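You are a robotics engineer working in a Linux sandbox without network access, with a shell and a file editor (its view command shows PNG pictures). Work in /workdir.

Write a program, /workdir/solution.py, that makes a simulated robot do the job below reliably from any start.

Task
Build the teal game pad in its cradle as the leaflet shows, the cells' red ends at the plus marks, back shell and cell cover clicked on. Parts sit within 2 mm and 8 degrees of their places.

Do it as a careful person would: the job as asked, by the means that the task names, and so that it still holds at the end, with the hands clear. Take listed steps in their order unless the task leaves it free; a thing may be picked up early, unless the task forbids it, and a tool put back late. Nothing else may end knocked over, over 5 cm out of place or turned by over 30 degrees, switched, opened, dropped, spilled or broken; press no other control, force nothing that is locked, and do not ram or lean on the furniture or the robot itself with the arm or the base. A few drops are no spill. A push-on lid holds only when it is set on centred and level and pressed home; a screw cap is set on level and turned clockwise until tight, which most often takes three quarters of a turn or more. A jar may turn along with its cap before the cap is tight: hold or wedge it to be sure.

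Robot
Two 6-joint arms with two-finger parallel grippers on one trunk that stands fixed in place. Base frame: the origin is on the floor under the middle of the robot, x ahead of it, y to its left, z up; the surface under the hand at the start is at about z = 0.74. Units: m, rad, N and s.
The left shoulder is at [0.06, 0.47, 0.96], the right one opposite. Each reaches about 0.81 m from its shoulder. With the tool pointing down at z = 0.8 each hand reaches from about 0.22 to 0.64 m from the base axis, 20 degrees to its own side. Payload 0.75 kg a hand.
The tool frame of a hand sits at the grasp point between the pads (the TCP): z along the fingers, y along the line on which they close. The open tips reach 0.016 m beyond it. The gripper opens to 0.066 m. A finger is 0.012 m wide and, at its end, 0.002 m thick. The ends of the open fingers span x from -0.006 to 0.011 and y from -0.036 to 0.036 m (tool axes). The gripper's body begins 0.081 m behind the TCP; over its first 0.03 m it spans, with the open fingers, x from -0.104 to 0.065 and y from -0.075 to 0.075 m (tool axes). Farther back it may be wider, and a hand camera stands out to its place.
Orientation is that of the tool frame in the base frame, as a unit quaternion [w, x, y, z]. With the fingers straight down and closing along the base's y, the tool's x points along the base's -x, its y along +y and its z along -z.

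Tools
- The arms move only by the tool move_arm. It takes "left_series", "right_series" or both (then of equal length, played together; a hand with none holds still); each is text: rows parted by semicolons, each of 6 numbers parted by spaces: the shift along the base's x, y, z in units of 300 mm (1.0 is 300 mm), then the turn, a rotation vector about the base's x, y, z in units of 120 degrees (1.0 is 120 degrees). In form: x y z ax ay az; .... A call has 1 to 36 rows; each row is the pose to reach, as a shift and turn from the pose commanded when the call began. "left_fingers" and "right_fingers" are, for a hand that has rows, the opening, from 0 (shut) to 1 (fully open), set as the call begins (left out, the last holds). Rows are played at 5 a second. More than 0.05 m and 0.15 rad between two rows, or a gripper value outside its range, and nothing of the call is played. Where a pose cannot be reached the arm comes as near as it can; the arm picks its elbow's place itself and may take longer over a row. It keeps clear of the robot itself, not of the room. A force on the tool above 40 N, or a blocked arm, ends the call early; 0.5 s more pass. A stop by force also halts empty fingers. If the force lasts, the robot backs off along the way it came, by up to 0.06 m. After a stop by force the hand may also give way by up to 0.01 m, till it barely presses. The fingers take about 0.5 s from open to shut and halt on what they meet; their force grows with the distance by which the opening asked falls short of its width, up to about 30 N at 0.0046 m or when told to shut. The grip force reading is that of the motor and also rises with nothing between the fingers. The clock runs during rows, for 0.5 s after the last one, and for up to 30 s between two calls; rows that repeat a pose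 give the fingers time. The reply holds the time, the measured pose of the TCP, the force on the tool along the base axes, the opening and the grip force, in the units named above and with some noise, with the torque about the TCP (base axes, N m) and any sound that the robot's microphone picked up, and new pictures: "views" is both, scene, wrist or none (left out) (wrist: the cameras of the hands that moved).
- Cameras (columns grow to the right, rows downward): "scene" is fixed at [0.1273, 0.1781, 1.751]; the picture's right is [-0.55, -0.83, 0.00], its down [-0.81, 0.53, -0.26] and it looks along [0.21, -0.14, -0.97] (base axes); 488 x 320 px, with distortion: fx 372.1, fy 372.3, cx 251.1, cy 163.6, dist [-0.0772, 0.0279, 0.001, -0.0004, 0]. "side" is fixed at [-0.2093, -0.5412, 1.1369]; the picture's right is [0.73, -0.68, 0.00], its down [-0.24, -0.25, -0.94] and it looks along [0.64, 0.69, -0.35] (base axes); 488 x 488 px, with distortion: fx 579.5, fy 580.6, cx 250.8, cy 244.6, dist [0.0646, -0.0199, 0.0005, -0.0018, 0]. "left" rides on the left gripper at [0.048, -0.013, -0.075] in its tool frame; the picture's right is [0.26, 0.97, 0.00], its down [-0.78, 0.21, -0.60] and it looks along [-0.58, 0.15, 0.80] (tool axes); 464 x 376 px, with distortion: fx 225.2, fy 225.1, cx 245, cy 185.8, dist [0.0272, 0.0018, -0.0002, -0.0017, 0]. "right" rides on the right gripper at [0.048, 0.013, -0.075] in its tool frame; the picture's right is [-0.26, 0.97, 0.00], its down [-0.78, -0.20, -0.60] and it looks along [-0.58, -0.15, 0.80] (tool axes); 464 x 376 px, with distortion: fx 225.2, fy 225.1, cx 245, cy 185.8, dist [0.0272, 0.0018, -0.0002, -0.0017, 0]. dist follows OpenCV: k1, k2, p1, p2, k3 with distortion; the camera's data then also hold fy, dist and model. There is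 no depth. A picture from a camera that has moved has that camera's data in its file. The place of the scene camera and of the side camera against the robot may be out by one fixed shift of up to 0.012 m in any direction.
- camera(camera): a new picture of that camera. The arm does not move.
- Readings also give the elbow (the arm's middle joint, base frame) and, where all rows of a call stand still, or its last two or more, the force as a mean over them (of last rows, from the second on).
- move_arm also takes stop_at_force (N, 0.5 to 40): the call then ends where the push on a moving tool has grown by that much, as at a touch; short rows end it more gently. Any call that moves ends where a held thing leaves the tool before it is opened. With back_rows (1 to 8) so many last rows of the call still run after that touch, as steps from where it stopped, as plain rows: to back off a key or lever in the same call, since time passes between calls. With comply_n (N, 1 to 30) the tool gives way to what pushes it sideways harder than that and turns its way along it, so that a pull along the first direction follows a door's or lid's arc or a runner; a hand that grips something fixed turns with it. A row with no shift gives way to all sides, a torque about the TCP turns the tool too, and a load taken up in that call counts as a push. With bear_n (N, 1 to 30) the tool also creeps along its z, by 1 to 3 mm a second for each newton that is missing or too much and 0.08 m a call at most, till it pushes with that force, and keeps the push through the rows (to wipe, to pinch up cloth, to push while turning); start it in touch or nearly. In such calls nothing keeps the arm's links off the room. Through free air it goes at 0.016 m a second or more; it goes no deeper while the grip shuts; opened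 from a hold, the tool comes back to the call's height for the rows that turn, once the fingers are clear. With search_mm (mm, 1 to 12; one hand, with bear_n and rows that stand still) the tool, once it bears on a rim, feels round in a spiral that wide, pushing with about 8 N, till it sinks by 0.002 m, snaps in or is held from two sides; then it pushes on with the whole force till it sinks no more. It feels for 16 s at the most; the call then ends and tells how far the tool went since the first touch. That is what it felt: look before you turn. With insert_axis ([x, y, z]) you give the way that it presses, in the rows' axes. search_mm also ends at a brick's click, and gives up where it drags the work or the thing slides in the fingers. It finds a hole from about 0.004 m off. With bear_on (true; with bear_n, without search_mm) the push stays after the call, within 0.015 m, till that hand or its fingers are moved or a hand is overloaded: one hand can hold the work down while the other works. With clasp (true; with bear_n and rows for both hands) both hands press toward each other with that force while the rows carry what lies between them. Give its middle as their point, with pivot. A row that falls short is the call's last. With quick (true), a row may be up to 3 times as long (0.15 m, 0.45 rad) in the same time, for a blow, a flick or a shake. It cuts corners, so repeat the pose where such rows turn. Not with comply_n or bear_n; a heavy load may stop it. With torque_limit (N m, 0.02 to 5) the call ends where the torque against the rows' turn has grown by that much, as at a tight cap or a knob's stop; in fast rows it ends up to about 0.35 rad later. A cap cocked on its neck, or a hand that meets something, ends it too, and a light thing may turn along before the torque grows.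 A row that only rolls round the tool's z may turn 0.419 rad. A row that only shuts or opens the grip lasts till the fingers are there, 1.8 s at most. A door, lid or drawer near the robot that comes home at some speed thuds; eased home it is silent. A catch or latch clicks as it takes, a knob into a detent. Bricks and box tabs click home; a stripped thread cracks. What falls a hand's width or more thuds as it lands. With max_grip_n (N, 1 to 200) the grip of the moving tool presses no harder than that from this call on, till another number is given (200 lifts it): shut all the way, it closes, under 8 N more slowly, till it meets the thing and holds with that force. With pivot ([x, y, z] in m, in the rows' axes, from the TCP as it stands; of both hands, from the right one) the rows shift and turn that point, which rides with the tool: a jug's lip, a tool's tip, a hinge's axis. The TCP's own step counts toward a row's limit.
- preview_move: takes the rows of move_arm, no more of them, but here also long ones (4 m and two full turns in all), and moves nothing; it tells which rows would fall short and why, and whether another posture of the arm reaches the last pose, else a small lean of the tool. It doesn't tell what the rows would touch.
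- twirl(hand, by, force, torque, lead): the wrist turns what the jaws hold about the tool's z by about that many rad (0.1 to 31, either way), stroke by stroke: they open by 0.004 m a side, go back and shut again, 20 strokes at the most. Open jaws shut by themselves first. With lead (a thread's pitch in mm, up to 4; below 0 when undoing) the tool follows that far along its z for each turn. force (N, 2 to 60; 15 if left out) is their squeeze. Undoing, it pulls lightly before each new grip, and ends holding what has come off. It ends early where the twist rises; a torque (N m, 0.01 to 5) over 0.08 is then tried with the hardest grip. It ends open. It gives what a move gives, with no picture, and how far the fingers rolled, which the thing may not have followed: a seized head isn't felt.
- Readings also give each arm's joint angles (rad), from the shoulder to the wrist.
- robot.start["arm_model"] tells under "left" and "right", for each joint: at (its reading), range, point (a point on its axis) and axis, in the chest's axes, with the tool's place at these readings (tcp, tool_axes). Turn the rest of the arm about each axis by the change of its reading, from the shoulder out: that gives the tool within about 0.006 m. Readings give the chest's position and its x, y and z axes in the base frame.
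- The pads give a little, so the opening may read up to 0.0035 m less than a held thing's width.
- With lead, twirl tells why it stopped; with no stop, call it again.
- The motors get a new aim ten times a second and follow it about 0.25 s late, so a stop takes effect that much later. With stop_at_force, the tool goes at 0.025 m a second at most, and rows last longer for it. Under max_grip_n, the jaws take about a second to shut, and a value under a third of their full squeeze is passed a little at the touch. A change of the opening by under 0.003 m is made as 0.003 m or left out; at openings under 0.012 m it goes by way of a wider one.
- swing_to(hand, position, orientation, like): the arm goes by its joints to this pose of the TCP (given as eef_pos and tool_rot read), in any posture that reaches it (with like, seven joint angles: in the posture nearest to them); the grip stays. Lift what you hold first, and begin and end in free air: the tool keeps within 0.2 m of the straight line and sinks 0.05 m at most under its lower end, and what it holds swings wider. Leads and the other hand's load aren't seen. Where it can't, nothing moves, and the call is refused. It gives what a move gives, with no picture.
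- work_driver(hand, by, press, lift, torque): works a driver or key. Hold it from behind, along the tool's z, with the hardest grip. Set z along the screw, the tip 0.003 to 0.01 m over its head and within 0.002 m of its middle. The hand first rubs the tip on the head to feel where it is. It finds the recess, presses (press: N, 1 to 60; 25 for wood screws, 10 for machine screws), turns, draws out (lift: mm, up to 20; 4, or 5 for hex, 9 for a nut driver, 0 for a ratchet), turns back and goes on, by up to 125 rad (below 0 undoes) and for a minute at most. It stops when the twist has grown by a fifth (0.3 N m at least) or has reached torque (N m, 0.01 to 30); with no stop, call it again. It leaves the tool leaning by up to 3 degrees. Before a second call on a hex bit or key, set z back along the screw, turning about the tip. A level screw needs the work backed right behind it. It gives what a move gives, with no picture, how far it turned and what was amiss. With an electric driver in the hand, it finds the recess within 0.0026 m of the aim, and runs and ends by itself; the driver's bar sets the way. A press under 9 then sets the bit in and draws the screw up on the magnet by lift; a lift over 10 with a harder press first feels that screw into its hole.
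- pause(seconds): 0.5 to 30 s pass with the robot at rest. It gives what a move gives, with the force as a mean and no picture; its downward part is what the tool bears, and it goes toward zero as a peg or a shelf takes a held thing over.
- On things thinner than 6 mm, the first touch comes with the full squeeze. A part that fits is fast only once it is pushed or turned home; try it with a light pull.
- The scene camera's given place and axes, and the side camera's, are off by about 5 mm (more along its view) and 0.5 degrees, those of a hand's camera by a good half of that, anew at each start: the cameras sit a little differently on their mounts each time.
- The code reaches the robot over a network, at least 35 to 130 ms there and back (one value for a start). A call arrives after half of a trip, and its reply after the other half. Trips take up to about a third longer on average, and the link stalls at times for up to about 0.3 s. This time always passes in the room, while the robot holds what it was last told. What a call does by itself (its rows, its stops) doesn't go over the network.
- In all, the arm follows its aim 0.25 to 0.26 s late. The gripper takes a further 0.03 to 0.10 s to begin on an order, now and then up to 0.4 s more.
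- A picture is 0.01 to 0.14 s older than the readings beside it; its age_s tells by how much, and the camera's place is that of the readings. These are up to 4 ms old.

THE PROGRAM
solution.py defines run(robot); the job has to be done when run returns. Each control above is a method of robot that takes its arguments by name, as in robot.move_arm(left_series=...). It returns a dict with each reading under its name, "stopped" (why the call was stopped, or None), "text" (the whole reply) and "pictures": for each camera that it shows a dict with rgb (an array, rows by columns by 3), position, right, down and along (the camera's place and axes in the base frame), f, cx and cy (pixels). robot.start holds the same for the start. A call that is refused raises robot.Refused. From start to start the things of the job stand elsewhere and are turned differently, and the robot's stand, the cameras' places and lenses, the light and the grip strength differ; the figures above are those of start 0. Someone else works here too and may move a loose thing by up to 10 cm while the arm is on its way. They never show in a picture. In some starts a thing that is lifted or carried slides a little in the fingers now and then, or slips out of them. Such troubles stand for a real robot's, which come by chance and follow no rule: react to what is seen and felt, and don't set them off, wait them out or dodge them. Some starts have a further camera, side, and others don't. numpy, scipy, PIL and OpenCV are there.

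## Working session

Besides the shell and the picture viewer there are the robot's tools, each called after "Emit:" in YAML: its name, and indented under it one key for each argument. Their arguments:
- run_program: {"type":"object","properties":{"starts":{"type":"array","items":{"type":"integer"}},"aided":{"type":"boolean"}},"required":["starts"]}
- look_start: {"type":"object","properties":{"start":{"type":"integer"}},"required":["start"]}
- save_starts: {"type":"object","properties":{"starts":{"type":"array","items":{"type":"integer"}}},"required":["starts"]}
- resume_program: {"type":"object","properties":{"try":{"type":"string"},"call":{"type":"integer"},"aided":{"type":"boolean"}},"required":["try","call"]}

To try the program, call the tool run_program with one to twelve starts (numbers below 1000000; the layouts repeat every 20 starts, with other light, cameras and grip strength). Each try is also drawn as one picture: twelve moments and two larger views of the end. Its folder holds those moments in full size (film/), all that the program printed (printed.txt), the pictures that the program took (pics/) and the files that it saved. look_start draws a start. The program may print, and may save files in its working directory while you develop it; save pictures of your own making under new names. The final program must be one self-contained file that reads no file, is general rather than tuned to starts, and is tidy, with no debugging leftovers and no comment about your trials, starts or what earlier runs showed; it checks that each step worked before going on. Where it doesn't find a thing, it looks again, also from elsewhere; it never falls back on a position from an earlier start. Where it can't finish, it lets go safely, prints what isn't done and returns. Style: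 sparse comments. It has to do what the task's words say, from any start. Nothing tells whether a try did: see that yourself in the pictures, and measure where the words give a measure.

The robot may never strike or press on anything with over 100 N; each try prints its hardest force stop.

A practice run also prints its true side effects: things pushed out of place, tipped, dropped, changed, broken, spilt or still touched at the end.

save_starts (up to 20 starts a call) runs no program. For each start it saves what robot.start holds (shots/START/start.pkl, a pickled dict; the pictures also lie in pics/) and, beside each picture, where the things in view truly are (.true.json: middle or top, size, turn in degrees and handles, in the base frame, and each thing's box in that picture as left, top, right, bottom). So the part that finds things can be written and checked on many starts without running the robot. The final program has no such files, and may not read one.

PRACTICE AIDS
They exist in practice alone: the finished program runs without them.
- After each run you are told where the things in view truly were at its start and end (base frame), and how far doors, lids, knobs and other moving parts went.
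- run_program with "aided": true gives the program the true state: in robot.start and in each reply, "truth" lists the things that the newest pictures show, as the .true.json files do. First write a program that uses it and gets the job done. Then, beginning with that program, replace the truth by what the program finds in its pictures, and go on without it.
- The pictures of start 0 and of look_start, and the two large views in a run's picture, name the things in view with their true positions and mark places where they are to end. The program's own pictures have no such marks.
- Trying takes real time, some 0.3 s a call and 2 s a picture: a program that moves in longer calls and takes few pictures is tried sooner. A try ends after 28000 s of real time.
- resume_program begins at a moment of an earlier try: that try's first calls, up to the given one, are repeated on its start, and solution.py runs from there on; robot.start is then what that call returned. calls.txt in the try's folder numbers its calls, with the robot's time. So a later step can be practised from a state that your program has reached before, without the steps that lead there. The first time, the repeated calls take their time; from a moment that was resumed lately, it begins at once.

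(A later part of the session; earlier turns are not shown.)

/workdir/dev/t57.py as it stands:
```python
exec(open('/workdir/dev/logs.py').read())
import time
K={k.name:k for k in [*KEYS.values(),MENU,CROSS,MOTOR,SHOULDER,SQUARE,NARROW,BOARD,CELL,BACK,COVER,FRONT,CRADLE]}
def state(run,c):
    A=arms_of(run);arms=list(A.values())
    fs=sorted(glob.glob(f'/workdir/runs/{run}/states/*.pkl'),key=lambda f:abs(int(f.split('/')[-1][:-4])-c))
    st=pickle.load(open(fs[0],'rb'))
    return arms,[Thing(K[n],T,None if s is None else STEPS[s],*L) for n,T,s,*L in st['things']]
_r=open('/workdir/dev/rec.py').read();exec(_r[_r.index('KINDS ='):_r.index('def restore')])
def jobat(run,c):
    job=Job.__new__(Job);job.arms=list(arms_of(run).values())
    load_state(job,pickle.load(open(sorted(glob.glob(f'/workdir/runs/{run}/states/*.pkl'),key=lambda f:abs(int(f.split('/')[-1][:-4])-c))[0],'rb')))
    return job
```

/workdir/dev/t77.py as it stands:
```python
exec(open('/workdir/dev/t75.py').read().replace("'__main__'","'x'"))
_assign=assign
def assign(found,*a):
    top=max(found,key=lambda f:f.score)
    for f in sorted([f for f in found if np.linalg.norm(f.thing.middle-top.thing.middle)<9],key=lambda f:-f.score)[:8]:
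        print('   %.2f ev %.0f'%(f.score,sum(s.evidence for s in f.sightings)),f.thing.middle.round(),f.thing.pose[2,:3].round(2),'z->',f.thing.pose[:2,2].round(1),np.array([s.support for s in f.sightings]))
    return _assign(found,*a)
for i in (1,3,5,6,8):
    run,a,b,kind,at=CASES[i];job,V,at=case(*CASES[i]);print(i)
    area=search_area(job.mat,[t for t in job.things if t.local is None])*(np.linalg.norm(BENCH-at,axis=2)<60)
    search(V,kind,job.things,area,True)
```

```bash
cd /workdir && cat src/e_parts.py src/b_arm.py
```

```text
# ---------------------------------------------------------------- parts

ROUND = 24
KEY_HOLES = {'pink': (-57.5, 0), 'orange': (-43, 14.5), 'purple': (-28.5, 0), 'white': (-43, -14.5)}
OUTLINE, HOLLOW = rect(176, 60, corner=16.5), rect(170.8, 54.8, corner=13.9)


@dataclass
class Grip:
    """Two faces to pinch: the point between them, the line across, and how far the tips should pass the point."""
    centre: tuple
    across: np.ndarray
    width: float
    reach: float
    cost: float = 0.0


@dataclass(eq=False)
class Kind:
    """A kind of part; it looks the same after a 1/turns turn about its z."""
    name: str
    shape: Shape
    turns: int = 1
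    grips: tuple = ()
    squeeze: float = 30.0
    down: tuple = (0, 0, -1)
    level: float = TABLE

    @property
    def clarity(self):
        """The least support at which a fit counts; glossy black parts show faint edges."""
        return 0.27 if self.shape.prisms[0].colour == 'black' else 0.37

    @cached_property
    def symmetries(self):
        return np.array([turned(Z, 360 * k / self.turns) for k in range(self.turns)])

    def tumble(self, T):
        """By how many degrees it is turned over from the way in which it usually lies."""
        return angle(T[2, :3] @ self.symmetries[:, :3, :3], -np.array(self.down)).min()

    @cached_property
    def rests(self):
        """The poses in which it lies steady on a level plane through the origin, the usual one first."""
        centre = self.shape.centroid
        faces = ConvexHull(self.shape.corners - centre).equations
        feet = -faces[:, :3] * faces[:, 3:]
        faces = sorted(faces[(feet @ faces[:, :3].T + faces[:, 3]).max(1) < 0.02], key=lambda face: -face[:3] @ self.down)
        found = []
        for *down, depth in faces:
            down = (np.hypot(*down[:2]), 0, down[2]) if self.turns == ROUND else down
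            if depth > 1.32 * faces[0][3] and all(angle(S[:3, :3] @ down, -R[2, :3]) > 9 for R in found for S in self.symmetries):
                R = Rotation.align_vectors(-Z, down)[0].as_matrix()
                found.append(pose(-depth * Z - R @ centre, R))
        return found

    @cached_property
    def grasps(self):
        """Tool poses in the part's frame, with their widths and costs."""
        found = []
        for grip, sign in itertools.product(self.grips, (1, -1)):
            across = sign * grip.across
            fingers = on_fingers(FINGER_SKIN, grip.width + 2.4).reshape(-1, 3)
            for R, back in itertools.product(about(across, np.radians(np.arange(0, 360, 6))), (0, 0.3, 0.6, 0.9)):
                R = np.c_[np.cross(across, R @ -Z), across, R @ -Z]
                G = pose(grip.centre - R @ (TIP - Z * grip.reach * (1 - back)), R)
                tight = [self.shape.inside(carry(G, fingers + Z * room)).any() for room in (0.8, 1.6, 2.4)]
                if not tight[0]:
                    found.append((G, grip.width, grip.cost + 1.5 * back + 2 * back ** 2 + 1.3 * sum(tight)))
        return [np.array(column) for column in zip(*found)]


def front_shell():
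    holes = [disc(12.4, *at) for at in KEY_HOLES.values()] + [plus(28.6, 10.3, 43)]
    holes += [rect(11.7, 7.7, x, -10) for x in (-12, 12)]
    wall = np.vstack([[(-57.1, 30)], np.roll(OUTLINE, -7, 0), [(57.1, 30), (57.1, 27.4)],
                      np.roll(HOLLOW, -7, 0)[::-1], [(-57.1, 27.4)]])
    prisms = [Prism(OUTLINE, -2.4, 0, 'teal', holes), Prism(OUTLINE, 0, 1.8, 'teal', [HOLLOW]),
              Prism(wall, 1.8, 10.5, 'teal'), Prism(rect(69.8, 2.6, 0, 28.7), 1.8, 10.5, 'teal'),
              Prism(rect(6, 6, -43), 0, 11.3, 'teal'), Prism(rect(6, 6, 0, -10), 0, 11.3, 'teal')]
    for side in (-1, 1):
        prisms += [Prism(disc(19, 74.5 * side), 0, 6.6, 'teal', [disc(14.4, 74.5 * side)]),
                   Prism(disc(7.6, 16 * side, 19.5), 0, 12.9, 'teal'), Prism(disc(3.6, 16 * side, 19.5), 12.9, 18.9, 'teal')]
    return Kind('front shell', Shape(*prisms, spacing=1.5))


def round_key(colour):
    shape = Shape(Prism(disc(11.1), 0, 6, colour), Prism(disc(15.1), 6, 7.1, colour), Prism(disc(10.9), 7.1, 14.5, colour))
    return Kind(colour + ' key', shape, ROUND, (Grip((0, 0, 12), Y, 10.9, 3), Grip((0, 0, 2.4), Y, 11.1, 2.4, 1)))


def contact_pad(name, outline, dots, turns, grips):
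    prisms = [Prism(disc(4.9, *at), 2.9, 3.9, 'black') for at in dots]
    return Kind(name, Shape(Prism(outline, 0, 3.9, 'pad', [rect(6.6, 6.6)]), *prisms), turns, grips, 10, level=TABLE + 14)


def circuit_board():
    prisms = [Prism(rect(126, 48, corner=3.5), 0, 1.6, 'green', [disc(4.8, x, 19.5) for x in (-16, 16)]),
              Prism(rect(56.2, 37.6, 0, -3.25), 1.6, 3.7, 'holder'),
              Prism(rect(14.4, 14.4, -46.1), 1.6, 2.6, 'black'), Prism(rect(15.6, 17.8, 52.1), 1.6, 4.2, 'steel')]
    for side in (-1, 1):
        prisms += [Prism(rect(2.4, 37.6, 26.9 * side, -3.25), 1.6, 12.85, 'holder'),
                   Prism(plus(9.5, 2.6, 35.1, 8.8 * side - 3.25), 0.6, 1.6, 'holder')]
        prisms += [Prism(rect(5.9, 2.4, 18 * side, 17.6 * k - 3.25), 3.7, 10.5, 'holder') for k in (-1, 0, 1)]
    grips = [Grip((0, y, 9), X, 56.2, 4, cost) for y, cost in ((-3.25, 0.3), (-11, 1.5), (3, 0), (9, 0.3))]
    grips += [Grip((x, -3.25, 8.5), Y, 37.6, 4, 3) for x in (-22.5, 22.5)]
    return Kind('board', Shape(*prisms, spacing=1.5), 1, grips)


FRONT = front_shell()
CRADLE = Kind('cradle', Shape(Prism(rect(200, 84), -14.5, -10, 'wood'), *[
    Prism(rect(24, 70, x), -10, 2, 'wood') for x in (-80, 80)], spacing=4))
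KEYS = {colour: round_key(colour) for colour in KEY_HOLES}
MENU = Kind('menu key', Shape(Prism(rect(10.8, 6.7), 0, 5.2, 'grey'), Prism(rect(14.1, 10.05), 5.2, 6.4, 'grey'),
                              Prism(rect(11.3, 7.35), 6.4, 13.5, 'grey')), 2,
            (Grip((0, 0, 11.2), Y, 7.35, 3), Grip((0, 0, 11.2), X, 11.3, 3), Grip((0, 0, 2), Y, 6.7, 2, 1), Grip((0, 0, 2), X, 10.8, 2, 1)))
CROSS = Kind('cross key', Shape(Prism(plus(27.2, 9), 0, 7.4, 'black'), Prism(disc(34.1), 7.4, 8.6, 'black'),
                                Prism(disc(25.6), 8.6, 16, 'black'), Prism(rect(5.95, 5.95), 16, 18.8, 'black')), 4,
             [Grip((0, 0, 13.6), spin(Z * a) @ Y, 25.6, 3) for a in np.arange(6) * np.pi / 12] + [Grip((0, 0, 3), Y, 27.2, 3, 1)])
MOTOR = Kind('motor', Shape(Prism(disc(13.6), 0, 17, 'steel'), Prism(disc(3), 17, 18.3, 'steel', drawn='none'),
                            Prism(disc(12.5), 18.3, 23.9, 'brass')), ROUND, (Grip((0, 0, 16), Y, 13.6, 4), Grip((0, 0, 8), Y, 13.6, 4, 1)))
SHOULDER = Kind('shoulder key', Shape(Prism(rect(31.7, 6.9, 0, 3.1), 0, 14.2, 'black'), Prism(rect(21.4, 3.7, 0, -2.2), 1.8, 8.2, 'black'),
                                      Prism(rect(26.6, 1.7, 0, -4.9), 1.8, 8.2, 'black')), 1,
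                (*(Grip((0, y, 11), X, 31.7, 3.5, y - 3.3) for y in (3.3, 4.4, 5.5)), Grip((0, 3.1, 12.4), Y, 6.9, 2.6, 3.5)))
SQUARE = contact_pad('square pad', rect(42, 42, corner=10.4), [(14.5, 0), (0, 14.5), (-14.5, 0), (0, -14.5)], 4,
                     (Grip((0, 0, 2.2), Y, 42, 2.4),))
NARROW = contact_pad('narrow pad', rect(38, 15.1, corner=4.4), [(12, 0), (-12, 0)], 2,
                     (Grip((0, 0, 2.2), Y, 15.1, 3), Grip((0, 0, 2.2), X, 38, 3, 1)))
BOARD = circuit_board()
CELL = Kind('cell', Shape(Prism(disc(14.15), -24.3, 15, 'yellow'), Prism(disc(14.15), 15, 24.3, 'red'),
                          Prism(disc(5), 24.3, 25.3, 'steel', drawn='none')), ROUND,
            [Grip((0, 0, z), Y, 14.15, 3, abs(z) / 8) for z in (0, -5, 5)], down=(1, 0, 0))
BACK = Kind('back shell', Shape(Prism(OUTLINE, 0, 21.6, 'teal', [HOLLOW]),
                                Prism(OUTLINE, 21.6, 24, 'teal', [rect(57.6, 43.6)], 'top'), spacing=1.5), 2,
            [Grip((x, 0, 19), Y, 60, 6, abs(x) / 20) for x in (0, -20, 20)] + [Grip((58.4, y, 22), X, 59.2, 5, 3) for y in (0, -8, 8)],
            20, level=TABLE + 1.5)
COVER = Kind('cover', Shape(Prism(rect(56.6, 42.6), 0, 2.2, 'black', drawn='none'),
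                            Prism(rect(63, 49, corner=4.6), 2.2, 9.3, 'black'), spacing=1.5), 2,
             [Grip((x, 0, 7), Y, 49, 3, abs(x) / 8) for x in (0, -10, 10)], 20)


@dataclass(eq=False)
class Step:
    """A part's seat in the front shell's frame, how far it slides in, and whether it is loose, tight or snaps.

    It is steered by its base, goes in corner first by the tilt, and may be let go as far above the seat as the slack says."""
    kind: Kind
    seat: np.ndarray
    stroke: float
    fit: str = 'loose'
    base: Kind = FRONT
    slack: float = 0.0
    tilt: float = 0.0

    def goals(self, shell):
        tilts = [turned(Y, tilt) for tilt in {self.tilt, -self.tilt}]
        return lifted(np.vstack([shell @ self.seat @ self.kind.symmetries @ tilt for tilt in tilts]), self.slack)

    def nearest_seat(self, local):
        return min(self.seat @ self.kind.symmetries, key=lambda seat: np.linalg.norm(difference(seat, local)[3:]))


STEPS = [*(Step(KEYS[colour], pose((*at, -6)), 6, slack=0.7) for colour, at in KEY_HOLES.items()),
         *(Step(MENU, pose((x, -10, -5.2)), 5.2) for x in (-12, 12)), Step(CROSS, pose((43, 0, -7.4)), 7.4),
         *(Step(MOTOR, pose((x, 0, 0)), 6.6, 'tight') for x in (-74.5, 74.5)),
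         *(Step(SHOULDER, pose((x, 30.9, 0)), 11.6, slack=2.5, tilt=4) for x in (-46, 46)),
         Step(SQUARE, pose((-43, 0, 8.5)), 4.5), Step(SQUARE, pose((43, 0, 8.5)), 3), Step(NARROW, pose((0, -10, 8.5)), 4.5),
         Step(BOARD, pose((0, 0, 12.9)), 6),
         *(Step(CELL, turned(Y, 90, (-0.5, y, 23.7)), 8, 'snap', BOARD) for y in (5.55, -12.05)),
         Step(BACK, pose((0, 0, 10.5)), 3, 'snap'), Step(COVER, pose((0, 0, 32.3)), 2.2, 'snap', BACK)]


@dataclass(eq=False)
class Thing:
    kind: Kind
    pose: np.ndarray
    step: Step = None
    local: np.ndarray = None
    sure: bool = True

    @property
    def middle(self):
        return carry(self.pose, self.kind.shape.middle)


# ---------------------------------------------------------------- arms

UPPER_ARM, ELBOW_BEND, FOREARM, HAND = np.hypot(300, 60), np.arctan2(60, 300), 300.0, 199.8
LOWEST = np.array([-3.0, -1.5, 0.42, -2.9, 0.2, -3.05])
HIGHEST = np.array([3.0, 1.21, 2.9, 2.9, 2.15, 3.05])
STIFFNESS = np.array([165, 280, 450, 50, 160, 15]) * 1000.0
FULL_GAP = 66.0
SAFE_HEIGHT = 803.0
DRIFT_STEP = np.repeat([3, 0.015], 3)
DOWN = np.diag([-1.0, 1.0, -1.0])


class Setback(Exception):
    """Something went otherwise than planned; the step is tried anew."""


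def about(axis, angles):
    return Rotation.from_rotvec(np.multiply.outer(np.ravel(angles), axis)).as_matrix().reshape(np.shape(angles) + (3, 3))


def aimed(at, yaw=0.0, lean=0.0):
    """A tool pose with the fingers down, leaning away from the camera's side, turned about the vertical."""
    return pose(at, spin(Z * np.radians(yaw)) @ spin(-Y * np.radians(lean)) @ DOWN)


class Arm:
    """One arm: its kinematics with their calibration, and moves that allow for sag and friction."""

    def __init__(self, robot, side):
        self.robot, self.side = robot, side
        self.sign = -1 if side == 'left' else 1
        self.shoulder = np.array([60.0, -470.0 * self.sign, 960.0])
        along = unit([-0.577, -0.1528 * self.sign, 0.8024])
        right = unit(np.cross(along, Z))
        self.nominal_mount = pose((48.2, 12.7 * self.sign, -74.7), np.c_[right, np.cross(along, right), along])
        self.mount = self.nominal_mount.copy()
        self.errors = np.zeros(6)
        self.encoder_bias = np.zeros(6)
        self.drift_doubt = 1.0
        self.home = aimed((270, -330 * self.sign, 960))
        self.mat = np.array([500.0, 0.0])
        self.opening = FULL_GAP
        self.load = self.hold = None
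        self.snaps = 0
        self.note(robot.start)
        self.lose_aim()

    def forward(self, q):
        q = np.moveaxis(np.asarray(q, float), -1, 0)
        base = about(Z, self.sign * q[0])
        forearm = base @ about(Y, q[1] + q[2])
        R = forearm @ about(Z, self.sign * q[3]) @ about(Y, q[4]) @ about(Z, self.sign * q[5])
        T = np.zeros(R.shape[:-2] + (4, 4))
        T[..., :3, :3], T[..., 3, 3] = R, 1
        T[..., :3, 3] = self.shoulder + base @ about(Y, q[1]) @ (60, 0, 300) + FOREARM * forearm[..., 2] + HAND * R[..., 2]
        return T

    def backward(self, T):
        wrist = T[..., :3, 3] - HAND * T[..., :3, 2] - self.shoulder
        yaw = np.arctan2(wrist[..., 1], wrist[..., 0])
        cosine = ((wrist ** 2).sum(-1) - UPPER_ARM ** 2 - FOREARM ** 2) / (2 * UPPER_ARM * FOREARM)
        elbow = np.arccos(np.clip(cosine, -1, 1))
        upper = (np.arctan2(np.hypot(wrist[..., 0], wrist[..., 1]), wrist[..., 2])
                 - np.arctan2(FOREARM * np.sin(elbow), UPPER_ARM + FOREARM * np.cos(elbow)))
        M = np.swapaxes(about(Z, yaw) @ about(Y, upper + elbow), -1, -2) @ T[..., :3, :3]
        return np.stack([self.sign * yaw, upper - ELBOW_BEND, elbow + ELBOW_BEND,
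                         self.sign * np.arctan2(M[..., 1, 2], M[..., 0, 2]), np.arccos(np.clip(M[..., 2, 2], -1, 1)),
                         self.sign * np.arctan2(M[..., 2, 1], -M[..., 2, 0])], -1)

    def tool_at(self, q):
        return self.forward(q + self.errors)

    def joints_for(self, T):
        return self.backward(T) - self.errors

    @property
    def tool(self):
        return self.tool_at(self.q)

    @staticmethod
    def play(q):
        """How far the joints sag behind their aim, and the half width of their friction bands."""
        forearm = np.sin(q[1] + q[2])
        lever = 0.6 * np.sin(q[1] + ELBOW_BEND) + 0.3 * forearm
        return (np.array([0, 7.2 + 26.7 * lever, 10.4 * forearm - 3.7, 0, 1, 0]) / 1000,
                np.array([2.5, 10 + 14.5 * lever, 5.8, 2.5, 2.9, 2.5]) / 1000)

    def note(self, reply):
        self.reply = reply
        self.snaps += 'snap' in str(reply.get('heard'))
        self.gap = 1000 * reply[self.side + '_finger_gap']
        self.force = np.array(reply[self.side + '_force'])
        encoders = np.delete(reply[self.side + '_joint angles'], 2)
        shot = (reply.get('pictures') or {}).get(self.side)
        self.picture = Picture(shot) if shot else None
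        if shot:
            self.q = self.backward(self.picture.read @ inverse(self.nominal_mount))
            self.encoder_bias += 0.3 * (self.q - encoders - self.encoder_bias)
            self.picture.q, self.picture.gap, self.picture.arm = self.q, self.gap, self
            self.picture.pose = self.tool @ self.mount
            mask_fingers(self.picture, self.mount, self.gap)
        else:
            self.q = encoders + self.encoder_bias
        return self.picture

    def swing(self, q):
        """Goes by the joints; this also makes the commanded pose known."""
        T = self.forward(q)
        turn = Rotation.from_matrix(T[:3, :3]).as_quat(scalar_first=True)
        self.note(self.robot.swing_to(hand=self.side, position=list(T[:3, 3] / 1000), orientation=list(turn),
                                      like=list(np.insert(q, 2, 0))))
        self.aim, self.astray, self.drift_doubt = np.array(q), False, 1.0

    def lose_aim(self):
        self.aim, self.astray = self.q - self.play(self.q)[0], True

    def bounded(self, q):
        """Keeps the shoulder off its stop; the tool tilts a little so that its tips stay in place."""
        if q[1] > HIGHEST[1]:
            tip, q, others = carry(self.forward(q), TIP), np.r_[q[0], HIGHEST[1], q[2:]], [0, 2, 4]
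            for _ in range(3):
                q[others] += np.clip(np.linalg.solve(self.jacobian(q, TIP)[:3, others], tip - carry(self.forward(q), TIP)), -0.1, 0.1)
        return q

    def leads(self, path):
        """The aims that bring the joints along the path."""
        sag, band = self.play(self.q)
        lead, before, aims = np.clip(self.aim + sag - self.q, -band, band), self.q, []
        for q in path:
            sag, band = self.play(q)
            lead = np.clip(lead + 10 * (q - before), -band, band)
            aims.append(q - sag + lead)
            before = q
        return aims

    def play_rows(self, aims, opening=None, look=False, **options):
        """Plays joint aims as rows, with more rows between those that lie too far apart."""
        rows, before = [], self.aim
        for aim in map(self.bounded, aims):
            for n in itertools.count(1):
                steps = before + np.outer(np.arange(n + 1) / n, aim - before)
                poses = self.forward(steps)
                if all((np.linalg.norm(difference(B, A).reshape(2, 3), axis=1) < (48, 0.147)).all()
                       for A, B in zip(poses, poses[1:])):
                    break
            rows += zip(steps[1:], poses[1:])
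            before = aim
        if opening is not None:
            self.opening = float(np.clip(opening, 0, FULL_GAP))
            options[self.side + '_fingers'] = self.opening / FULL_GAP
        while rows:
            batch, rows = rows[:36], rows[36:]
            start = self.forward(self.aim)
            scale = np.repeat([300, np.radians(120)], 3)
            options[self.side + '_series'] = ';'.join(
                ' '.join(f'{x:.7f}' for x in difference(T, start) / scale) for _, T in batch)
            self.note(self.robot.move_arm(views='wrist' if look and not rows else 'none', **options))
            self.aim = batch[-1][0]
            if self.reply['stopped'] or any('out of reach' in key for key in self.reply):
                trace('stopped', self.reply['stopped'], [v for k, v in self.reply.items() if 'of reach' in k])  # dev
                self.lose_aim()
                raise Setback(f"the {self.side} arm stopped: {self.reply['stopped'] or 'out of reach'}")

    def follow(self, path, rest=1, free=True, **options):
        """Moves along a path of joint angles; in free air it learns from where the arm ends up."""
        path = [self.bounded(q) for q in path]
        aims, before = self.leads(path), self.tool
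        self.play_rows(aims + aims[-1:] * rest, **options)
        record(self, path, free)  # dev
        self.drift_doubt += 0.03 + (0.03 * np.linalg.norm(difference(self.tool, before) * np.repeat([1, 200], 3))) ** 2
        if free:
            gain = min(self.drift_doubt / (self.drift_doubt + 0.25), 0.8)
            change = np.clip(gain * difference(self.forward(self.q), self.forward(path[-1])), -DRIFT_STEP, DRIFT_STEP)
            self.drift_doubt = 0.25 * gain
            self.aim = self.aim + np.linalg.solve(self.jacobian(self.aim), change)

    def stay(self, rows=1, **options):
        self.play_rows([self.aim] * rows, **options)

    def relax(self):
        """Takes the push off without moving: the aim goes into the joints' friction bands."""
        sag, band = self.play(self.q)
        self.play_rows([self.q - sag + np.clip(self.aim + sag - self.q, -0.3 * band, 0.3 * band)] * 2)

    def jacobian(self, q, point=(0, 0, 0)):
        here = self.forward(q) @ pose(point)
        return np.array([difference(T @ pose(point), here) for T in self.forward(q + 1e-5 * np.eye(6))]).T * 1e5

    def push(self, newtons, **options):
        """Presses straight down with the fingertips, harder and harder, till something snaps."""
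        rest, snaps, start = self.aim, self.snaps, self.tool @ pose(TIP)
        by_force = self.jacobian(self.q, TIP)[:3].T / STIFFNESS[:, None]
        outward, correction = unit((start[:3, 3] - self.shoulder) * (1, 1, 0)), 0.0
        for force in np.arange(7, newtons + 1, 4):
            aim = rest + by_force @ (correction * outward - force * Z)
            self.play_rows([*np.linspace(self.aim, aim, 5)[1:], aim, aim])
            trace('   push', force, correction, difference(self.tool @ pose(TIP), start)[:3] @ np.c_[outward, np.cross(Z, outward), Z], self.force @ np.c_[outward, np.cross(Z, outward), Z])  # dev
            correction += 0.3 * np.sign(self.force @ outward) * max(abs(self.force @ outward) - 4, 0)
            if self.snaps > snaps:
                break
        self.play_rows(np.linspace(self.aim, rest, 4)[1:], **options)

    def line(self, T, step=12.0, start=None):
        """Joints along a straight way to T."""
        start = self.tool if start is None else start
        way = difference(T, start)
        n = int(max(np.linalg.norm(way[:3]) / step, np.linalg.norm(way[3:]) / 0.1)) + 1
        return list(self.joints_for(np.array([nudged(start, way * (k + 1) / n) for k in range(n)])))

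    def arc(self, q, start):
        """Joints along the way to q in joint space."""
        way = difference(self.tool_at(q), self.tool_at(start))
        n = int(max(np.linalg.norm(way[:3]) / 36, abs(q - start).max() / 0.125, np.linalg.norm(way[3:]) / 0.125)) + 1
        return [start + (q - start) * (k + 1) / n for k in range(n)]

    def go(self, T, step=6.0, **options):
        self.follow(self.line(T, step), **options)

    def headroom(self, T):
        """How far the hand and its load would be above the safe height."""
        points = [BODY, on_fingers(finger_section(TIP[2]), FULL_GAP).reshape(-1, 3)]
        if self.load:
            points.append(carry(self.hold, self.load.kind.shape.corners))
        return carry(T, np.vstack(points))[:, 2].min() - SAFE_HEIGHT

    def travel(self, T, **options):
        """Up, across and down to T."""
        if self.astray:
            self.astray = False
            with contextlib.suppress(Setback):
                self.travel(self.home)
            self.astray = True
            self.swing(self.joints_for(self.home))
        up, over = (lifted(U, max(0, -self.headroom(U))) for U in (self.tool, T))
        path = self.line(up, 15)
        for q in self.arc(self.joints_for(over), path[-1]):
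            U = self.tool_at(q)
            q[1] += min(0, self.headroom(U)) / np.linalg.norm(U[:2, 3] - self.shoulder[:2])
            path.append(q)
        self.follow(path + self.line(T, 12, over), **options)

    def holds(self, width):
        return width - 4.5 < self.gap < width + 1.5
```

```bash
cd /workdir && cat src/a_geometry.py src/c_vision.py dev/rec.py
```

```text
"""Builds the teal game pad in its cradle. Lengths are in mm, poses are 4x4 matrices."""
import contextlib
import itertools
from dataclasses import dataclass
from functools import cached_property

import cv2
import numpy as np
from scipy.spatial import ConvexHull, cKDTree
from scipy.spatial.transform import Rotation

X, Y, Z = np.eye(3)
TABLE = 740.0


# ---------------------------------------------------------------- geometry

def unit(v):
    v = np.asarray(v, float)
    return v / np.maximum(np.linalg.norm(v, axis=-1, keepdims=True), 1e-12)


def spin(vector):
    return cv2.Rodrigues(np.asarray(vector, float))[0]


def spin_of(matrix):
    return Rotation.from_matrix(matrix[:3, :3]).as_rotvec()


def pose(at=(0, 0, 0), turn=None):
    T = np.eye(4)
    T[:3, 3] = at
    if turn is not None:
        T[:3, :3] = turn
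    return T


def turned(axis, degrees, at=(0, 0, 0)):
    return pose(at, spin(np.asarray(axis, float) * np.radians(degrees)))


def inverse(T):
    return pose(-T[:3, :3].T @ T[:3, 3], T[:3, :3].T)


def carry(T, points):
    return np.asarray(points, float) @ T[:3, :3].T + T[:3, 3]


def carry_all(poses, points):
    return points @ np.swapaxes(poses[:, :3, :3], 1, 2) + poses[:, None, :3, 3]


def lifted(T, height):
    T = T.copy()
    T[..., 2, 3] += height
    return T


def nudged(T, step):
    """T shifted by step[:3] and turned about its own origin by step[3:], in the outer frame's axes."""
    return pose(T[:3, 3] + step[:3], spin(step[3:]) @ T[:3, :3])


def shifted(T, shift):
    return pose(T[:3, 3] + shift, T[:3, :3])


def difference(A, B):
    """The step that nudges B onto A."""
    return np.r_[A[:3, 3] - B[:3, 3], spin_of(A[:3, :3] @ B[:3, :3].T)]


def angle(a, b):
    return np.degrees(np.arccos(np.clip(unit(a) @ unit(b), -1, 1)))


def levelled(T):
    return turned(Z, heading(T), T[:3, 3])


def heading(T):
    return np.degrees(np.arctan2(T[1, 0], T[0, 0]))


def disc(diameter, x=0.0, y=0.0):
    a = np.linspace(0, 2 * np.pi, max(32, 4 * round(0.7 * diameter)), endpoint=False)
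    return np.c_[np.cos(a), np.sin(a)] * diameter / 2 + (x, y)


def rect(length, width, x=0.0, y=0.0, corner=0.0):
    signs = np.array([(1, 1), (-1, 1), (-1, -1), (1, -1)])
    centres = signs * (length / 2 - corner, width / 2 - corner) + (x, y)
    if not corner:
        return centres
    a = np.radians(np.arange(4)[:, None] * 90 + np.linspace(0, 90, 7))
    return (centres[:, None] + corner * np.stack([np.cos(a), np.sin(a)], -1)).reshape(-1, 2)


def plus(length, width, x=0.0, y=0.0):
    arm = np.array([(length, -width), (length, width), (width, width)]) / 2
    return np.vstack([arm @ spin(Z * k * np.pi / 2)[:2, :2].T for k in range(4)]) + (x, y)


@dataclass
class Prism:
    outline: np.ndarray
    low: float
    high: float
    colour: str
    holes: tuple = ()
    drawn: str = 'all'


class Shape:
    """A rigid thing as a stack of prisms: its solid, its edges and points on its skin."""
    CELL = 0.2

    def __init__(self, *prisms, spacing=1.0):
        self.prisms, self.spacing = prisms, spacing
        flat = np.vstack([p.outline for p in prisms])
        self.levels = np.unique([(p.low, p.high) for p in prisms])
        self.low = np.r_[flat.min(0), self.levels[0]]
        self.high = np.r_[flat.max(0), self.levels[-1]]
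        self.middle = (self.low + self.high) / 2
        self.radius = np.linalg.norm(self.high - self.middle)
        self._fill()
        self._trace()

    def _fill(self):
        size = np.ceil((self.high - self.low)[:2] / self.CELL).astype(int) + 5
        self.grid = np.zeros((len(self.levels) + 1, size[1], size[0]), np.uint8)
        for index, p in enumerate(self.prisms, 1):
            mask = np.zeros(self.grid.shape[1:], np.uint8)
            for ring, value in [(p.outline, 1)] + [(hole, 0) for hole in p.holes]:
                corners = ((ring - self.low[:2]) / self.CELL + 2) * 16
                cv2.fillPoly(mask, [np.round(corners).astype(np.int32)], value, shift=4)
            first, last = np.searchsorted(self.levels, (p.low, p.high)) + 1
            self.grid[first:last, mask > 0] = index

    def inside(self, points):
        """The number of the prism at each point, or 0."""
        cell = (points[..., :2] - self.low[:2]) / self.CELL + 2.5
        column = np.clip(cell[..., 0].astype(int), 0, self.grid.shape[2] - 1)
        row = np.clip(cell[..., 1].astype(int), 0, self.grid.shape[1] - 1)
        return self.grid[np.searchsorted(self.levels, points[..., 2]), row, column]

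    def _along(self, a, b):
        n = max(1, round(np.linalg.norm(b - a) / self.spacing))
        return a + (b - a) * ((np.arange(n) + 0.5) / n)[:, None]

    def _trace(self):
        rows = []

        def add(a, b, first, second, smooth):
            points = self._along(a, b)
            rows.append(np.c_[points, np.tile(np.r_[unit(b - a), first, second, smooth], (len(points), 1))])

        for p in self.prisms:
            for ring in [p.outline] + [hole[::-1] for hole in p.holes] if p.drawn != 'none' else []:
                after = np.roll(ring, -1, 0)
                outward = np.cross(unit(np.c_[after - ring, np.zeros(len(ring))]), Z)
                for a, b, out, before in zip(ring, after, outward, np.roll(outward, 1, 0)):
                    add(np.r_[a, p.high], np.r_[b, p.high], Z, out, False)
                    if p.drawn == 'all':
                        add(np.r_[a, p.low], np.r_[b, p.low], -Z, out, False)
                    if p.drawn == 'all' and p.high - p.low > 1.7:
                        add(np.r_[a, p.low], np.r_[a, p.high], before, out, before @ out > 0.9)
        rows = np.vstack(rows)
        points, first, second, smooth = rows[:, :3], rows[:, 6:9], rows[:, 9:12], rows[:, 12] > 0
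        sides = np.stack([a * first + b * second for a in (1, -1) for b in (1, -1)])
        around = self.inside(points + 0.4 * sides)
        filled = (around > 0).sum(0)
        colours = np.array([''] + [p.colour for p in self.prisms])[around]
        painted = (filled == 2) & np.any([(colours[k] != colours[3]) & (around[k] > 0) for k in range(3)], 0)
        self.kept = np.where(smooth, around[0] == 0, (filled % 2 == 1) | painted)
        free = unit(np.where(smooth[:, None], sides[0], (sides * (around == 0)[..., None]).sum(0)))
        self.all_points = points
        self.points, self.tangents, self.first, self.second, self.smooth, self.free = (
            a[self.kept] for a in (points, rows[:, 3:6], first, second, smooth, free))

    @cached_property
    def skin(self):
        """Points about a millimetre apart on the surface, in mixed order, their normals and the numbers of their prisms."""
        counts = np.ceil((self.high - self.low) / 0.9).astype(int)
        lines = [np.linspace(a + 0.15, b - 0.15, n + 1) for a, b, n in zip(self.low, self.high, counts)]
        lattice = np.stack(np.meshgrid(*lines, indexing='ij'), -1)
        number = self.inside(lattice)
        empty = np.pad(number == 0, 1, constant_values=True)
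        sides = [(sign * np.eye(3)[k], np.roll(empty, -sign, k)[1:-1, 1:-1, 1:-1]) for k in range(3) for sign in (1, -1)]
        outer = (number > 0) & np.any([free for _, free in sides], 0)
        order = np.random.default_rng(0).permutation(outer.sum())
        return lattice[outer][order], unit(sum(np.outer(free[outer], way) for way, free in sides))[order], number[outer][order]

    @cached_property
    def corners(self):
        return np.array([(*xy, z) for p in self.prisms for xy in p.outline for z in (p.low, p.high)])

    @cached_property
    def centroid(self):
        xy = (np.indices(self.grid.shape[:0:-1]).T - 2) * self.CELL + self.low[:2]
        slabs = [(layer > 0, a, b) for layer, a, b in zip(self.grid[1:], self.levels, self.levels[1:])]
        return np.average([(*xy[solid].mean(0), (a + b) / 2) for solid, a, b in slabs], 0,
                          [solid.sum() * (b - a) for solid, a, b in slabs])

    def hides(self, points, eye):
        """Which points the solid hides from the eye, all in the shape's frame."""
        way = unit(eye - points)
        way = np.where(abs(way) < 1e-9, 1e-9, way)
        spans = (np.stack([self.low, self.high])[:, None] - points) / way
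        near, far = np.maximum(spans.min(0).max(1), 0), spans.max(0).min(1)
        hidden = np.zeros(len(points), bool)
        k = np.flatnonzero(far > near)
        if len(k):
            steps = int(np.clip((far - near)[k].max() / 0.6, 2, 70))
            t = near[k, None] + (far - near)[k, None] * np.linspace(0, 1, steps) ** 1.3
            hidden[k] = self.inside(points[k, None] + way[k, None] * t[..., None]).any(1)
        return hidden

    def facing(self, eye):
        """Indices of the edge points that can be seen from the eye."""
        way = eye - self.points
        contour = ((way * self.first).sum(1) > 0) != ((way * self.second).sum(1) > 0)
        k = np.flatnonzero((contour | ~self.smooth) & (abs((unit(way) * self.tangents).sum(1)) < 0.95))
        return k[~self.hides(self.points[k] + 0.45 * self.free[k], eye)]


# ---------------------------------------------------------------- pictures

class Picture:
    """One picture of a hand camera, with the camera's pose in the base frame."""

    def __init__(self, shot):
        self.rgb = np.ascontiguousarray(shot['rgb'])
        self.size = np.array(self.rgb.shape[1::-1])
        self.focal = np.array([shot['f'], shot.get('fy', shot['f'])], float)
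        self.centre = np.array([shot['cx'], shot['cy']], float)
        self.dist = np.array(shot.get('dist', np.zeros(5)), float)
        u, _, vt = np.linalg.svd(np.array([shot['right'], shot['down'], shot['along']]).T)
        self.read = pose(np.array(shot['position']) * 1000, u @ vt)
        self.pose = self.read.copy()
        self.tones = 12 * np.sqrt(self.smooth + 12)
        self.masked = np.zeros(self.rgb.shape[:2], np.uint8)
        self.gain = np.ones(3, np.float32)

    @property
    def smooth(self):
        return cv2.GaussianBlur(self.rgb.astype(np.float32), (0, 0), 0.7)

    def colours(self, pixels):
        """Hue in degrees, chroma and value at the pixels."""
        rgb = ((sample(self.tones, pixels) / 12) ** 2 - 12) * self.gain
        colours = cv2.cvtColor(rgb.reshape(1, -1, 3), cv2.COLOR_RGB2HSV).reshape(rgb.shape)
        colours[..., 1] *= colours[..., 2]
        return colours

    @cached_property
    def edge_maps(self):
        """For eight directions, how clear an edge across that direction lies near each pixel."""
        gx, gy = (cv2.Sobel(self.tones, cv2.CV_32F, *order) / 8 for order in ((1, 0), (0, 1)))
        slopes = [np.linalg.norm(gx * np.cos(a) + gy * np.sin(a), axis=2) for a in np.arange(8) * np.pi / 8]
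        pure = [np.maximum(slopes[k] - slopes[k - 4], 0).astype(np.float32) for k in range(8)]
        return np.array([cv2.dilate(255 * m / (m + 4), np.ones((3, 3))) for m in pure], np.uint8)

    def project(self, points):
        """Pixels of points given in the camera's frame."""
        k1, k2, p1, p2 = self.dist[:4]
        x, y = (np.clip(points[..., k] / np.maximum(points[..., 2], 1), -3, 3) for k in (0, 1))
        r = x * x + y * y
        gain = 1 + r * (k1 + r * k2)
        return np.stack([x * gain + 2 * p1 * x * y + p2 * (r + 2 * x * x),
                         y * gain + 2 * p2 * x * y + p1 * (r + 2 * y * y)], -1) * self.focal + self.centre

    def pixels(self, points):
        return self.project(carry(inverse(self.pose), points))

    def rays(self, pixels):
        K = np.array([[self.focal[0], 0, self.centre[0]], [0, self.focal[1], self.centre[1]], [0, 0, 1]])
        flat = cv2.undistortPoints(np.asarray(pixels, float).reshape(-1, 1, 2), K, self.dist).reshape(-1, 2)
        return unit(np.c_[flat, np.ones(len(flat))]) @ self.pose[:3, :3].T

    def on_plane(self, pixels, height):
        rays, eye = self.rays(pixels), self.pose[:3, 3]
        return eye + rays * ((height - eye[2]) / np.minimum(rays[:, 2], -0.05))[:, None]

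    def framed(self, pixels, margin=3):
        return ((pixels >= margin) & (pixels < self.size - margin - 1)).all(-1)

    def clear(self, pixels, margin=3):
        """Which pixels lie in the picture and beside the fingers."""
        at = np.clip(pixels + 0.5, 0, self.size - 1).astype(int)
        return self.framed(pixels, margin) & (self.masked[at[..., 1], at[..., 0]] == 0)


def sample(image, pixels):
    flat = pixels.reshape(-1, pixels.shape[-2], 2).astype(np.float32)
    values = cv2.remap(image, flat, None, cv2.INTER_LINEAR, borderMode=cv2.BORDER_REPLICATE)
    return values.reshape(pixels.shape[:-1] + image.shape[2:])


def visible_edges(picture, shape, T, others=()):
    """Indices of the shape's edge points that the picture shows; poses are in the camera's frame."""
    k = shape.facing(inverse(T)[:3, 3])
    k = k[picture.clear(picture.project(carry(T, shape.points[k])))]
    for other, U in others:
        back = inverse(U)
        k = k[~other.hides(carry(back @ T, shape.points[k] + 0.45 * shape.free[k]), back[:3, 3])]
    return k


def distinct_edges(picture, shape, T, k):
    """Drops the creases that run so close to another edge that the picture cannot part them."""
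    _, uv, normals = edge_frames(picture, T, shape.points[k], shape.tangents[k])
    way = inverse(T)[:3, 3] - shape.points[k]
    crease = ((way * shape.first[k]).sum(1) > 0) == ((way * shape.second[k]).sum(1) > 0)
    a, b = cKDTree(uv).query_pairs(4.5, output_type='ndarray').T
    a, b = np.r_[a, b], np.r_[b, a]
    apart = abs(((uv[a] - uv[b]) * normals[a]).sum(1))
    crowded = (apart > 0.5) & (apart < 3.5) & (abs((normals[a] * normals[b]).sum(1)) > 0.9) & crease[a]
    crowded &= abs(((shape.points[k[a]] - shape.points[k[b]]) * unit(shape.first + shape.second)[k[a]]).sum(1)) > 0.4
    return np.delete(k, a[crowded])


def edge_frames(picture, T, points, tangents):
    """Camera-frame points, their pixels and the edges' normals in the picture."""
    P = carry(T, points)
    uv = picture.project(P)
    along = unit(picture.project(P + 0.1 * tangents @ T[:3, :3].T) - uv)
    return P, uv, along[:, ::-1] * (1, -1)


def nearest_edges(picture, uv, normals, spread):
    """For each pixel the offset along its normal to the likeliest edge, and that edge's strength."""
    reach = np.ceil(2.2 * spread + 1.5)
    t = np.arange(-reach, reach + 0.25, 0.5)
    line = uv[:, None] + normals[:, None] * t[:, None]
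    side = normals[:, None, ::-1] * (1, -1)
    profile = sum(sample(picture.tones, line + k * side) for k in (-1.2, 0, 1.2)) / 3
    slope = np.linalg.norm(profile[:, 2:] - profile[:, :-2], axis=2)
    left, mid, right = slope[:, :-2], slope[:, 1:-1], slope[:, 2:]
    peaks = (mid >= left) & (mid > right) & picture.clear(line[:, 2:-2], 1)
    worth = peaks * mid ** 2 / (mid ** 2 + 6 ** 2) * mid ** 0.3 * np.exp(-0.5 * (t[2:-2] / spread) ** 2)
    rows, best = np.arange(len(uv)), worth.argmax(1)
    a, b, c = left[rows, best], mid[rows, best], right[rows, best]
    offset = t[2:-2][best] + 0.25 * (a - c) / np.minimum(a - 2 * b + c, -1e-6)
    found = worth[rows, best] > 0
    return np.where(found, offset, 0), b * found


def pixel_motion(picture, T, P, normals):
    """How far a nudge of T moves the points P along their normals, in pixels."""
    across = normals * picture.focal / P[:, 2:]
    by_point = np.c_[across, -(across * P[:, :2]).sum(1) / P[:, 2]]
    return np.c_[by_point, np.cross(P - T[:3, 3], by_point)]


def edge_equations(picture, T, points, tangents, spread):
    """Residuals in pixels, their weights, and their derivatives by a nudge of T."""
    P, uv, normals = edge_frames(picture, T, points, tangents)
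    offset, strength = nearest_edges(picture, uv, normals, spread)
    return offset, strength ** 2 / (strength ** 2 + 5 ** 2), pixel_motion(picture, T, P, normals)


@dataclass
class Sighting:
    """A pose fitted in one picture, with its information matrix, and the share and amount of edges that bear it out."""
    picture: Picture
    pose: np.ndarray
    information: np.ndarray
    support: float
    count: int
    evidence: float = 0.0

    def __post_init__(self):
        self.camera = self.picture.pose.copy()
        self.pose = pose(self.pose[:3, 3], spin(spin_of(self.pose)))


def doubt(across, height, tilt, yaw):
    """An information matrix from standard deviations in mm and degrees."""
    return np.diag(np.r_[across, across, height, np.radians([tilt, tilt, yaw])] ** -2.0)


def both(R):
    return np.kron(np.eye(2), R)


def fit(picture, shape, start, prior, spreads=(4, 2.5, 1.5, 1, 0.8), others=(), mean=None):
    """Moves the shape from its start till its edges lie on the picture's; all poses are in the base frame."""
    back = inverse(picture.pose)
    axes = both(back[:3, :3])
    T, mean, prior = back @ start, back @ (start if mean is None else mean), axes @ prior @ axes.T
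    others = [(other, back @ U) for other, U in others]
    for index, spread in enumerate(spreads):
        if index % 2 == 0:
            k = distinct_edges(picture, shape, T, visible_edges(picture, shape, T, others))
            if len(k) < 12:
                return Sighting(picture, start, np.zeros((6, 6)), 0.0, 0)
            k = k[::len(k) // 600 + 1]
        for _ in range(2):
            offset, weight, J = edge_equations(picture, T, shape.points[k], shape.tangents[k], spread)
            step, pull = np.zeros(6), prior @ difference(mean, T)
            for _ in range(3):
                w = weight / (1 + ((offset - J @ step) / (0.6 * spread + 0.1)) ** 2) ** 2
                H = J.T @ (J * w[:, None])
                step = np.linalg.solve(H + prior, J.T @ (w * offset) + pull)
            T = nudged(T, step)
    merit, uv = weight * np.exp(-0.5 * ((offset - J @ step) / 0.7) ** 2), picture.project(carry(T, shape.points[k]))
    evidence = ((merit - 0.1) / cKDTree(uv).query_ball_point(uv, 1.8, return_length=True)).sum()
    return Sighting(picture, picture.pose @ T, axes.T @ H @ axes, merit.mean(), len(k), evidence)


def sweep(picture, shape, T, radius, others=()):
    """The level shift of T within the radius at which its edges best meet the picture's: (merit, pose)."""
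    back = inverse(picture.pose)
    k = visible_edges(picture, shape, back @ T, [(other, back @ U) for other, U in others])
    if len(k) < 12:
        return 0.0, T
    k = k[::len(k) // 120 + 1]
    P, uv, normals = edge_frames(picture, back @ T, shape.points[k], shape.tangents[k])
    motion = np.stack([picture.project(P + back[:3, axis]) - uv for axis in (0, 1)])
    pitch = 1.5 / np.linalg.norm(motion, axis=2).mean()
    line = np.arange(-(radius // pitch), radius // pitch + 1) * pitch
    shifts = np.stack(np.meshgrid(line, line), -1).reshape(-1, 2)
    shifts = shifts[np.linalg.norm(shifts, axis=1) <= radius]
    at = np.clip(uv + 0.5 + np.tensordot(shifts, motion, 1), 0, picture.size - 1).astype(int)
    direction = np.round(np.arctan2(normals[:, 1], normals[:, 0]) * 8 / np.pi).astype(int) % 8
    column, row = at[..., 0], at[..., 1]
    merit = np.where(picture.masked[row, column], 50, picture.edge_maps[direction, row, column]).mean(1) / 255
    merit *= 1 - 0.08 * (shifts ** 2).sum(1) / max(radius, 1) ** 2
    best = merit.argmax()
    return merit[best], shifted(T, np.r_[shifts[best], 0])


def squareness(picture, T):
    """How clearly a square shows at the origin of T, as a complex number with four times its turn as the angle."""
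    line = np.linspace(-7, 7, 57)
    patch = np.stack([*np.meshgrid(line, line), np.zeros((57, 57))], -1)
    pixels = picture.pixels(carry(T, patch))
    down, across = np.gradient(cv2.GaussianBlur(sample(picture.tones, pixels).mean(2), (0, 0), 1.2))
    slope = (across + 1j * down) * picture.clear(pixels) * (np.linalg.norm(patch, axis=2) < 6.5)
    return (slope ** 4 / (abs(slope) ** 2 + 1e-9)).sum() / ((abs(slope) ** 2).sum() + 1e-9)


import os, pickle, time
_T0 = time.time()
_CALLS = [0]
def trace(*a):
    with open('trace.txt', 'a') as f:
        with np.printoptions(precision=2, suppress=True, linewidth=200):
            print(f'[{_CALLS[0]}]', *[round(float(x), 2) if isinstance(x, (float, np.floating)) else x for x in a], file=f)
def dump(**k):
    with open('log.pkl', 'ab') as f: pickle.dump(dict(call=_CALLS[0], **k), f)
def record(arm, path, free):
    dump(what='follow', side=arm.side, path=np.array(path), free=free, q=arm.q, aim=arm.aim, seen=arm.picture is not None, errors=arm.errors.copy(), force=arm.force)
def slim(r):
    r = {k: v for k, v in r.items() if k not in ('text',)}
    if r.get('pictures'): r['pictures'] = {n: {k: v for k, v in p.items() if k != 'rgb'} for n, p in r['pictures'].items()}
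    return r
class Recorder:
    def __init__(self, robot):
        self.robot, self.start, self.Refused = robot, robot.start, robot.Refused
        dump(what='start', reply=slim(robot.start))
    def __getattr__(self, name):
        def call(**k):
            r = getattr(self.robot, name)(**k); _CALLS[0] += 1
            dump(what='call', name=name, args=k, reply=slim(r))
            extra = {k: v for k, v in r.items() if v and not k.startswith(('left_', 'right_', 'chest', 'clock', 'text', 'pictures', 'truth', 'stops so')) and 'joints allow' not in k}
            if extra: trace(extra)
            return r
        return call
def shown(sighting, thing, why=''):
    dump(what='sight', side=sighting.picture.arm.side, kind=thing.kind.name, camera=sighting.camera, pose=sighting.pose, support=sighting.support, count=sighting.count, why=why, mount=sighting.picture.arm.mount, gap=sighting.picture.gap)

KINDS = {k.name: k for k in [*KEYS.values(), MENU, CROSS, MOTOR, SHOULDER, SQUARE, NARROW, BOARD, CELL, BACK, COVER, FRONT, CRADLE]}
_ARM = ('mount', 'errors', 'encoder_bias', 'drift_doubt', 'opening', 'hold', 'aim', 'astray', 'mat', 'q')
def checkpoint(job):
    state = dict(clock=job.busy.reply['clock'], busy=job.arms.index(job.busy), mat=job.mat, bare=(job.bare * 255).astype(np.uint8), width=job.width, grasp=job.grasp,
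                 things=[(t.kind.name, t.pose, STEPS.index(t.step) if t.step else None, t.local, t.sure) for t in job.things],
                 last={k.name: v for k, v in job.last_seen.items()},
                 arms=[({k: getattr(a, k) for k in _ARM}, job.things.index(a.load) if a.load else None) for a in job.arms])
    os.makedirs('states', exist_ok=True)
    with open(f'states/{_CALLS[0]}.pkl', 'wb') as f: pickle.dump(state, f)
def load_state(job, state):
    job.things = [Thing(KINDS[n], T, None if s is None else STEPS[s], *L) for n, T, s, *L in state['things']]
    job.front, job.mat, job.bare, job.width = job.things[0], state['mat'], state['bare'].astype(np.float32) / 255, state['width']
    job.grasp = state.get('grasp')
    job.busy, job.last_seen = job.arms[state['busy']], {KINDS[k]: v for k, v in state['last'].items()}
    for a, (d, load) in zip(job.arms, state['arms']):
        a.__dict__.update(d); a.load = None if load is None else job.things[load]
def restore(job):
    if job.robot.start['clock'] < 1: return False
    import glob
    s = os.getcwd().split('_start')[-1].split('_')[0]
    for f in sorted(glob.glob(f'../*_start{s}*/states/*.pkl'), reverse=True):
        state = pickle.load(open(f, 'rb'))
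        if abs(state['clock'] - job.robot.start['clock']) < 0.02:
            load_state(job, state); _CALLS[0] = int(os.path.basename(f)[:-4]); trace('restored', f); return True
    raise SystemExit('no state')
def skip_steps():
    n = int(os.getcwd().split('_start')[-1].split('_')[0])
    todo = {1: STEPS[4:], 2: STEPS[14:], 3: STEPS[7:11] + STEPS[14:], 4: STEPS[9:11] + STEPS[14:], 5: STEPS[9:11]}.get(n // 100, STEPS)
    Job.open_steps = lambda self: [step for step in todo if not any(thing.step is step for thing in self.things)]
```

```bash
cd /workdir && cat t57.py t75.py t77.py; cat dev/sum.py; cat tr.sh; cat det.sh; ls runs | tail -30
```

```text
import sys,re,glob
for d in sorted(glob.glob(f'/workdir/runs/{sys.argv[1]}*')):
    out=[];cur=None
    for l in open(d+'/trace.txt'):
        m=re.match(r'\[(\d+)\] +(\S+)(.*)',l)
        if not m: continue
        c,w,r=int(m[1]),m[2],m[3]
        if w=='STEP':
            n=re.match(r' (.*?) (left|right) (\S+) (seat|relay)',r); out.append(f"\n  {c} {n[1][:8]}/{n[2][0]}{'>' if n[4]=='relay' else ''}{float(n[3]):.0f}:")
        elif w in('LAND','WIGGLE','PUSH'):
            v=re.search(r'\[(.*?)\]',r)[1].split(); out.append(f"{w[0]}{float(v[2]):.1f}")
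        elif w=='miss': out.append('m')
        elif w=='CHECK': v=re.search(r'\[(.*?)\]',r)[1].split(); out.append('C'+re.search(r' (-?\d+\.\d+)',r)[1]+f'z{float(v[2]):.1f}')
        elif w=='PRESS': out.append('PRESS')
        elif w=='seek': out.append('SEEK')
        elif w=='SETBACK': out.append('!!'+r.strip()[-28:]+'!!')
        elif 'snap' in l: out.append('snap')
    s=' '.join(out)
    if len(sys.argv)<=2: s=s.replace('\n ',' |')
    print(d.split('/')[-1],s)
#!/bin/bash
# tr.sh RUN [from] [to] [pattern]
awk -v a=${2:-0} -v b=${3:-99999} '{n=substr($1,2)+0; if(n>=a&&n<=b)print}' /workdir/runs/$1/trace.txt | grep -E "${4:-STEP|LAND|WIGGLE|PUSH|turn|CHECK|SETBACK|seek|gap|PRESS|push|heard|stopped}" | sed -E 's/ +/ /g; s/\[ /[/g; s/ \]/]/g' | cut -c1-${W:-150}
cd /workdir; export OMP_NUM_THREADS=1; (python dev/det.py "SETS[0::2]" > tmp/m0.txt 2>&1 &  python dev/det.py "SETS[1::2]" > tmp/m1.txt 2>&1; wait); cat tmp/m0.txt tmp/m1.txt
014_start212
014_start218
014_start41
015_start212
016_start212
017_start212
018_start212
019_start212
020_start104
020_start105
020_start307
020_start409
020_start42
020_start43
021_start302
021_start304
021_start313
021_start43
021_start44
021_start45
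022_start47
022_start48
022_start49
022_start50
022_start53
022_start54
023_start507
023_start508
023_start510
023_start513cat: t57.py: No such file or directory
cat: t75.py: No such file or directory
cat: t77.py: No such file or directory
```

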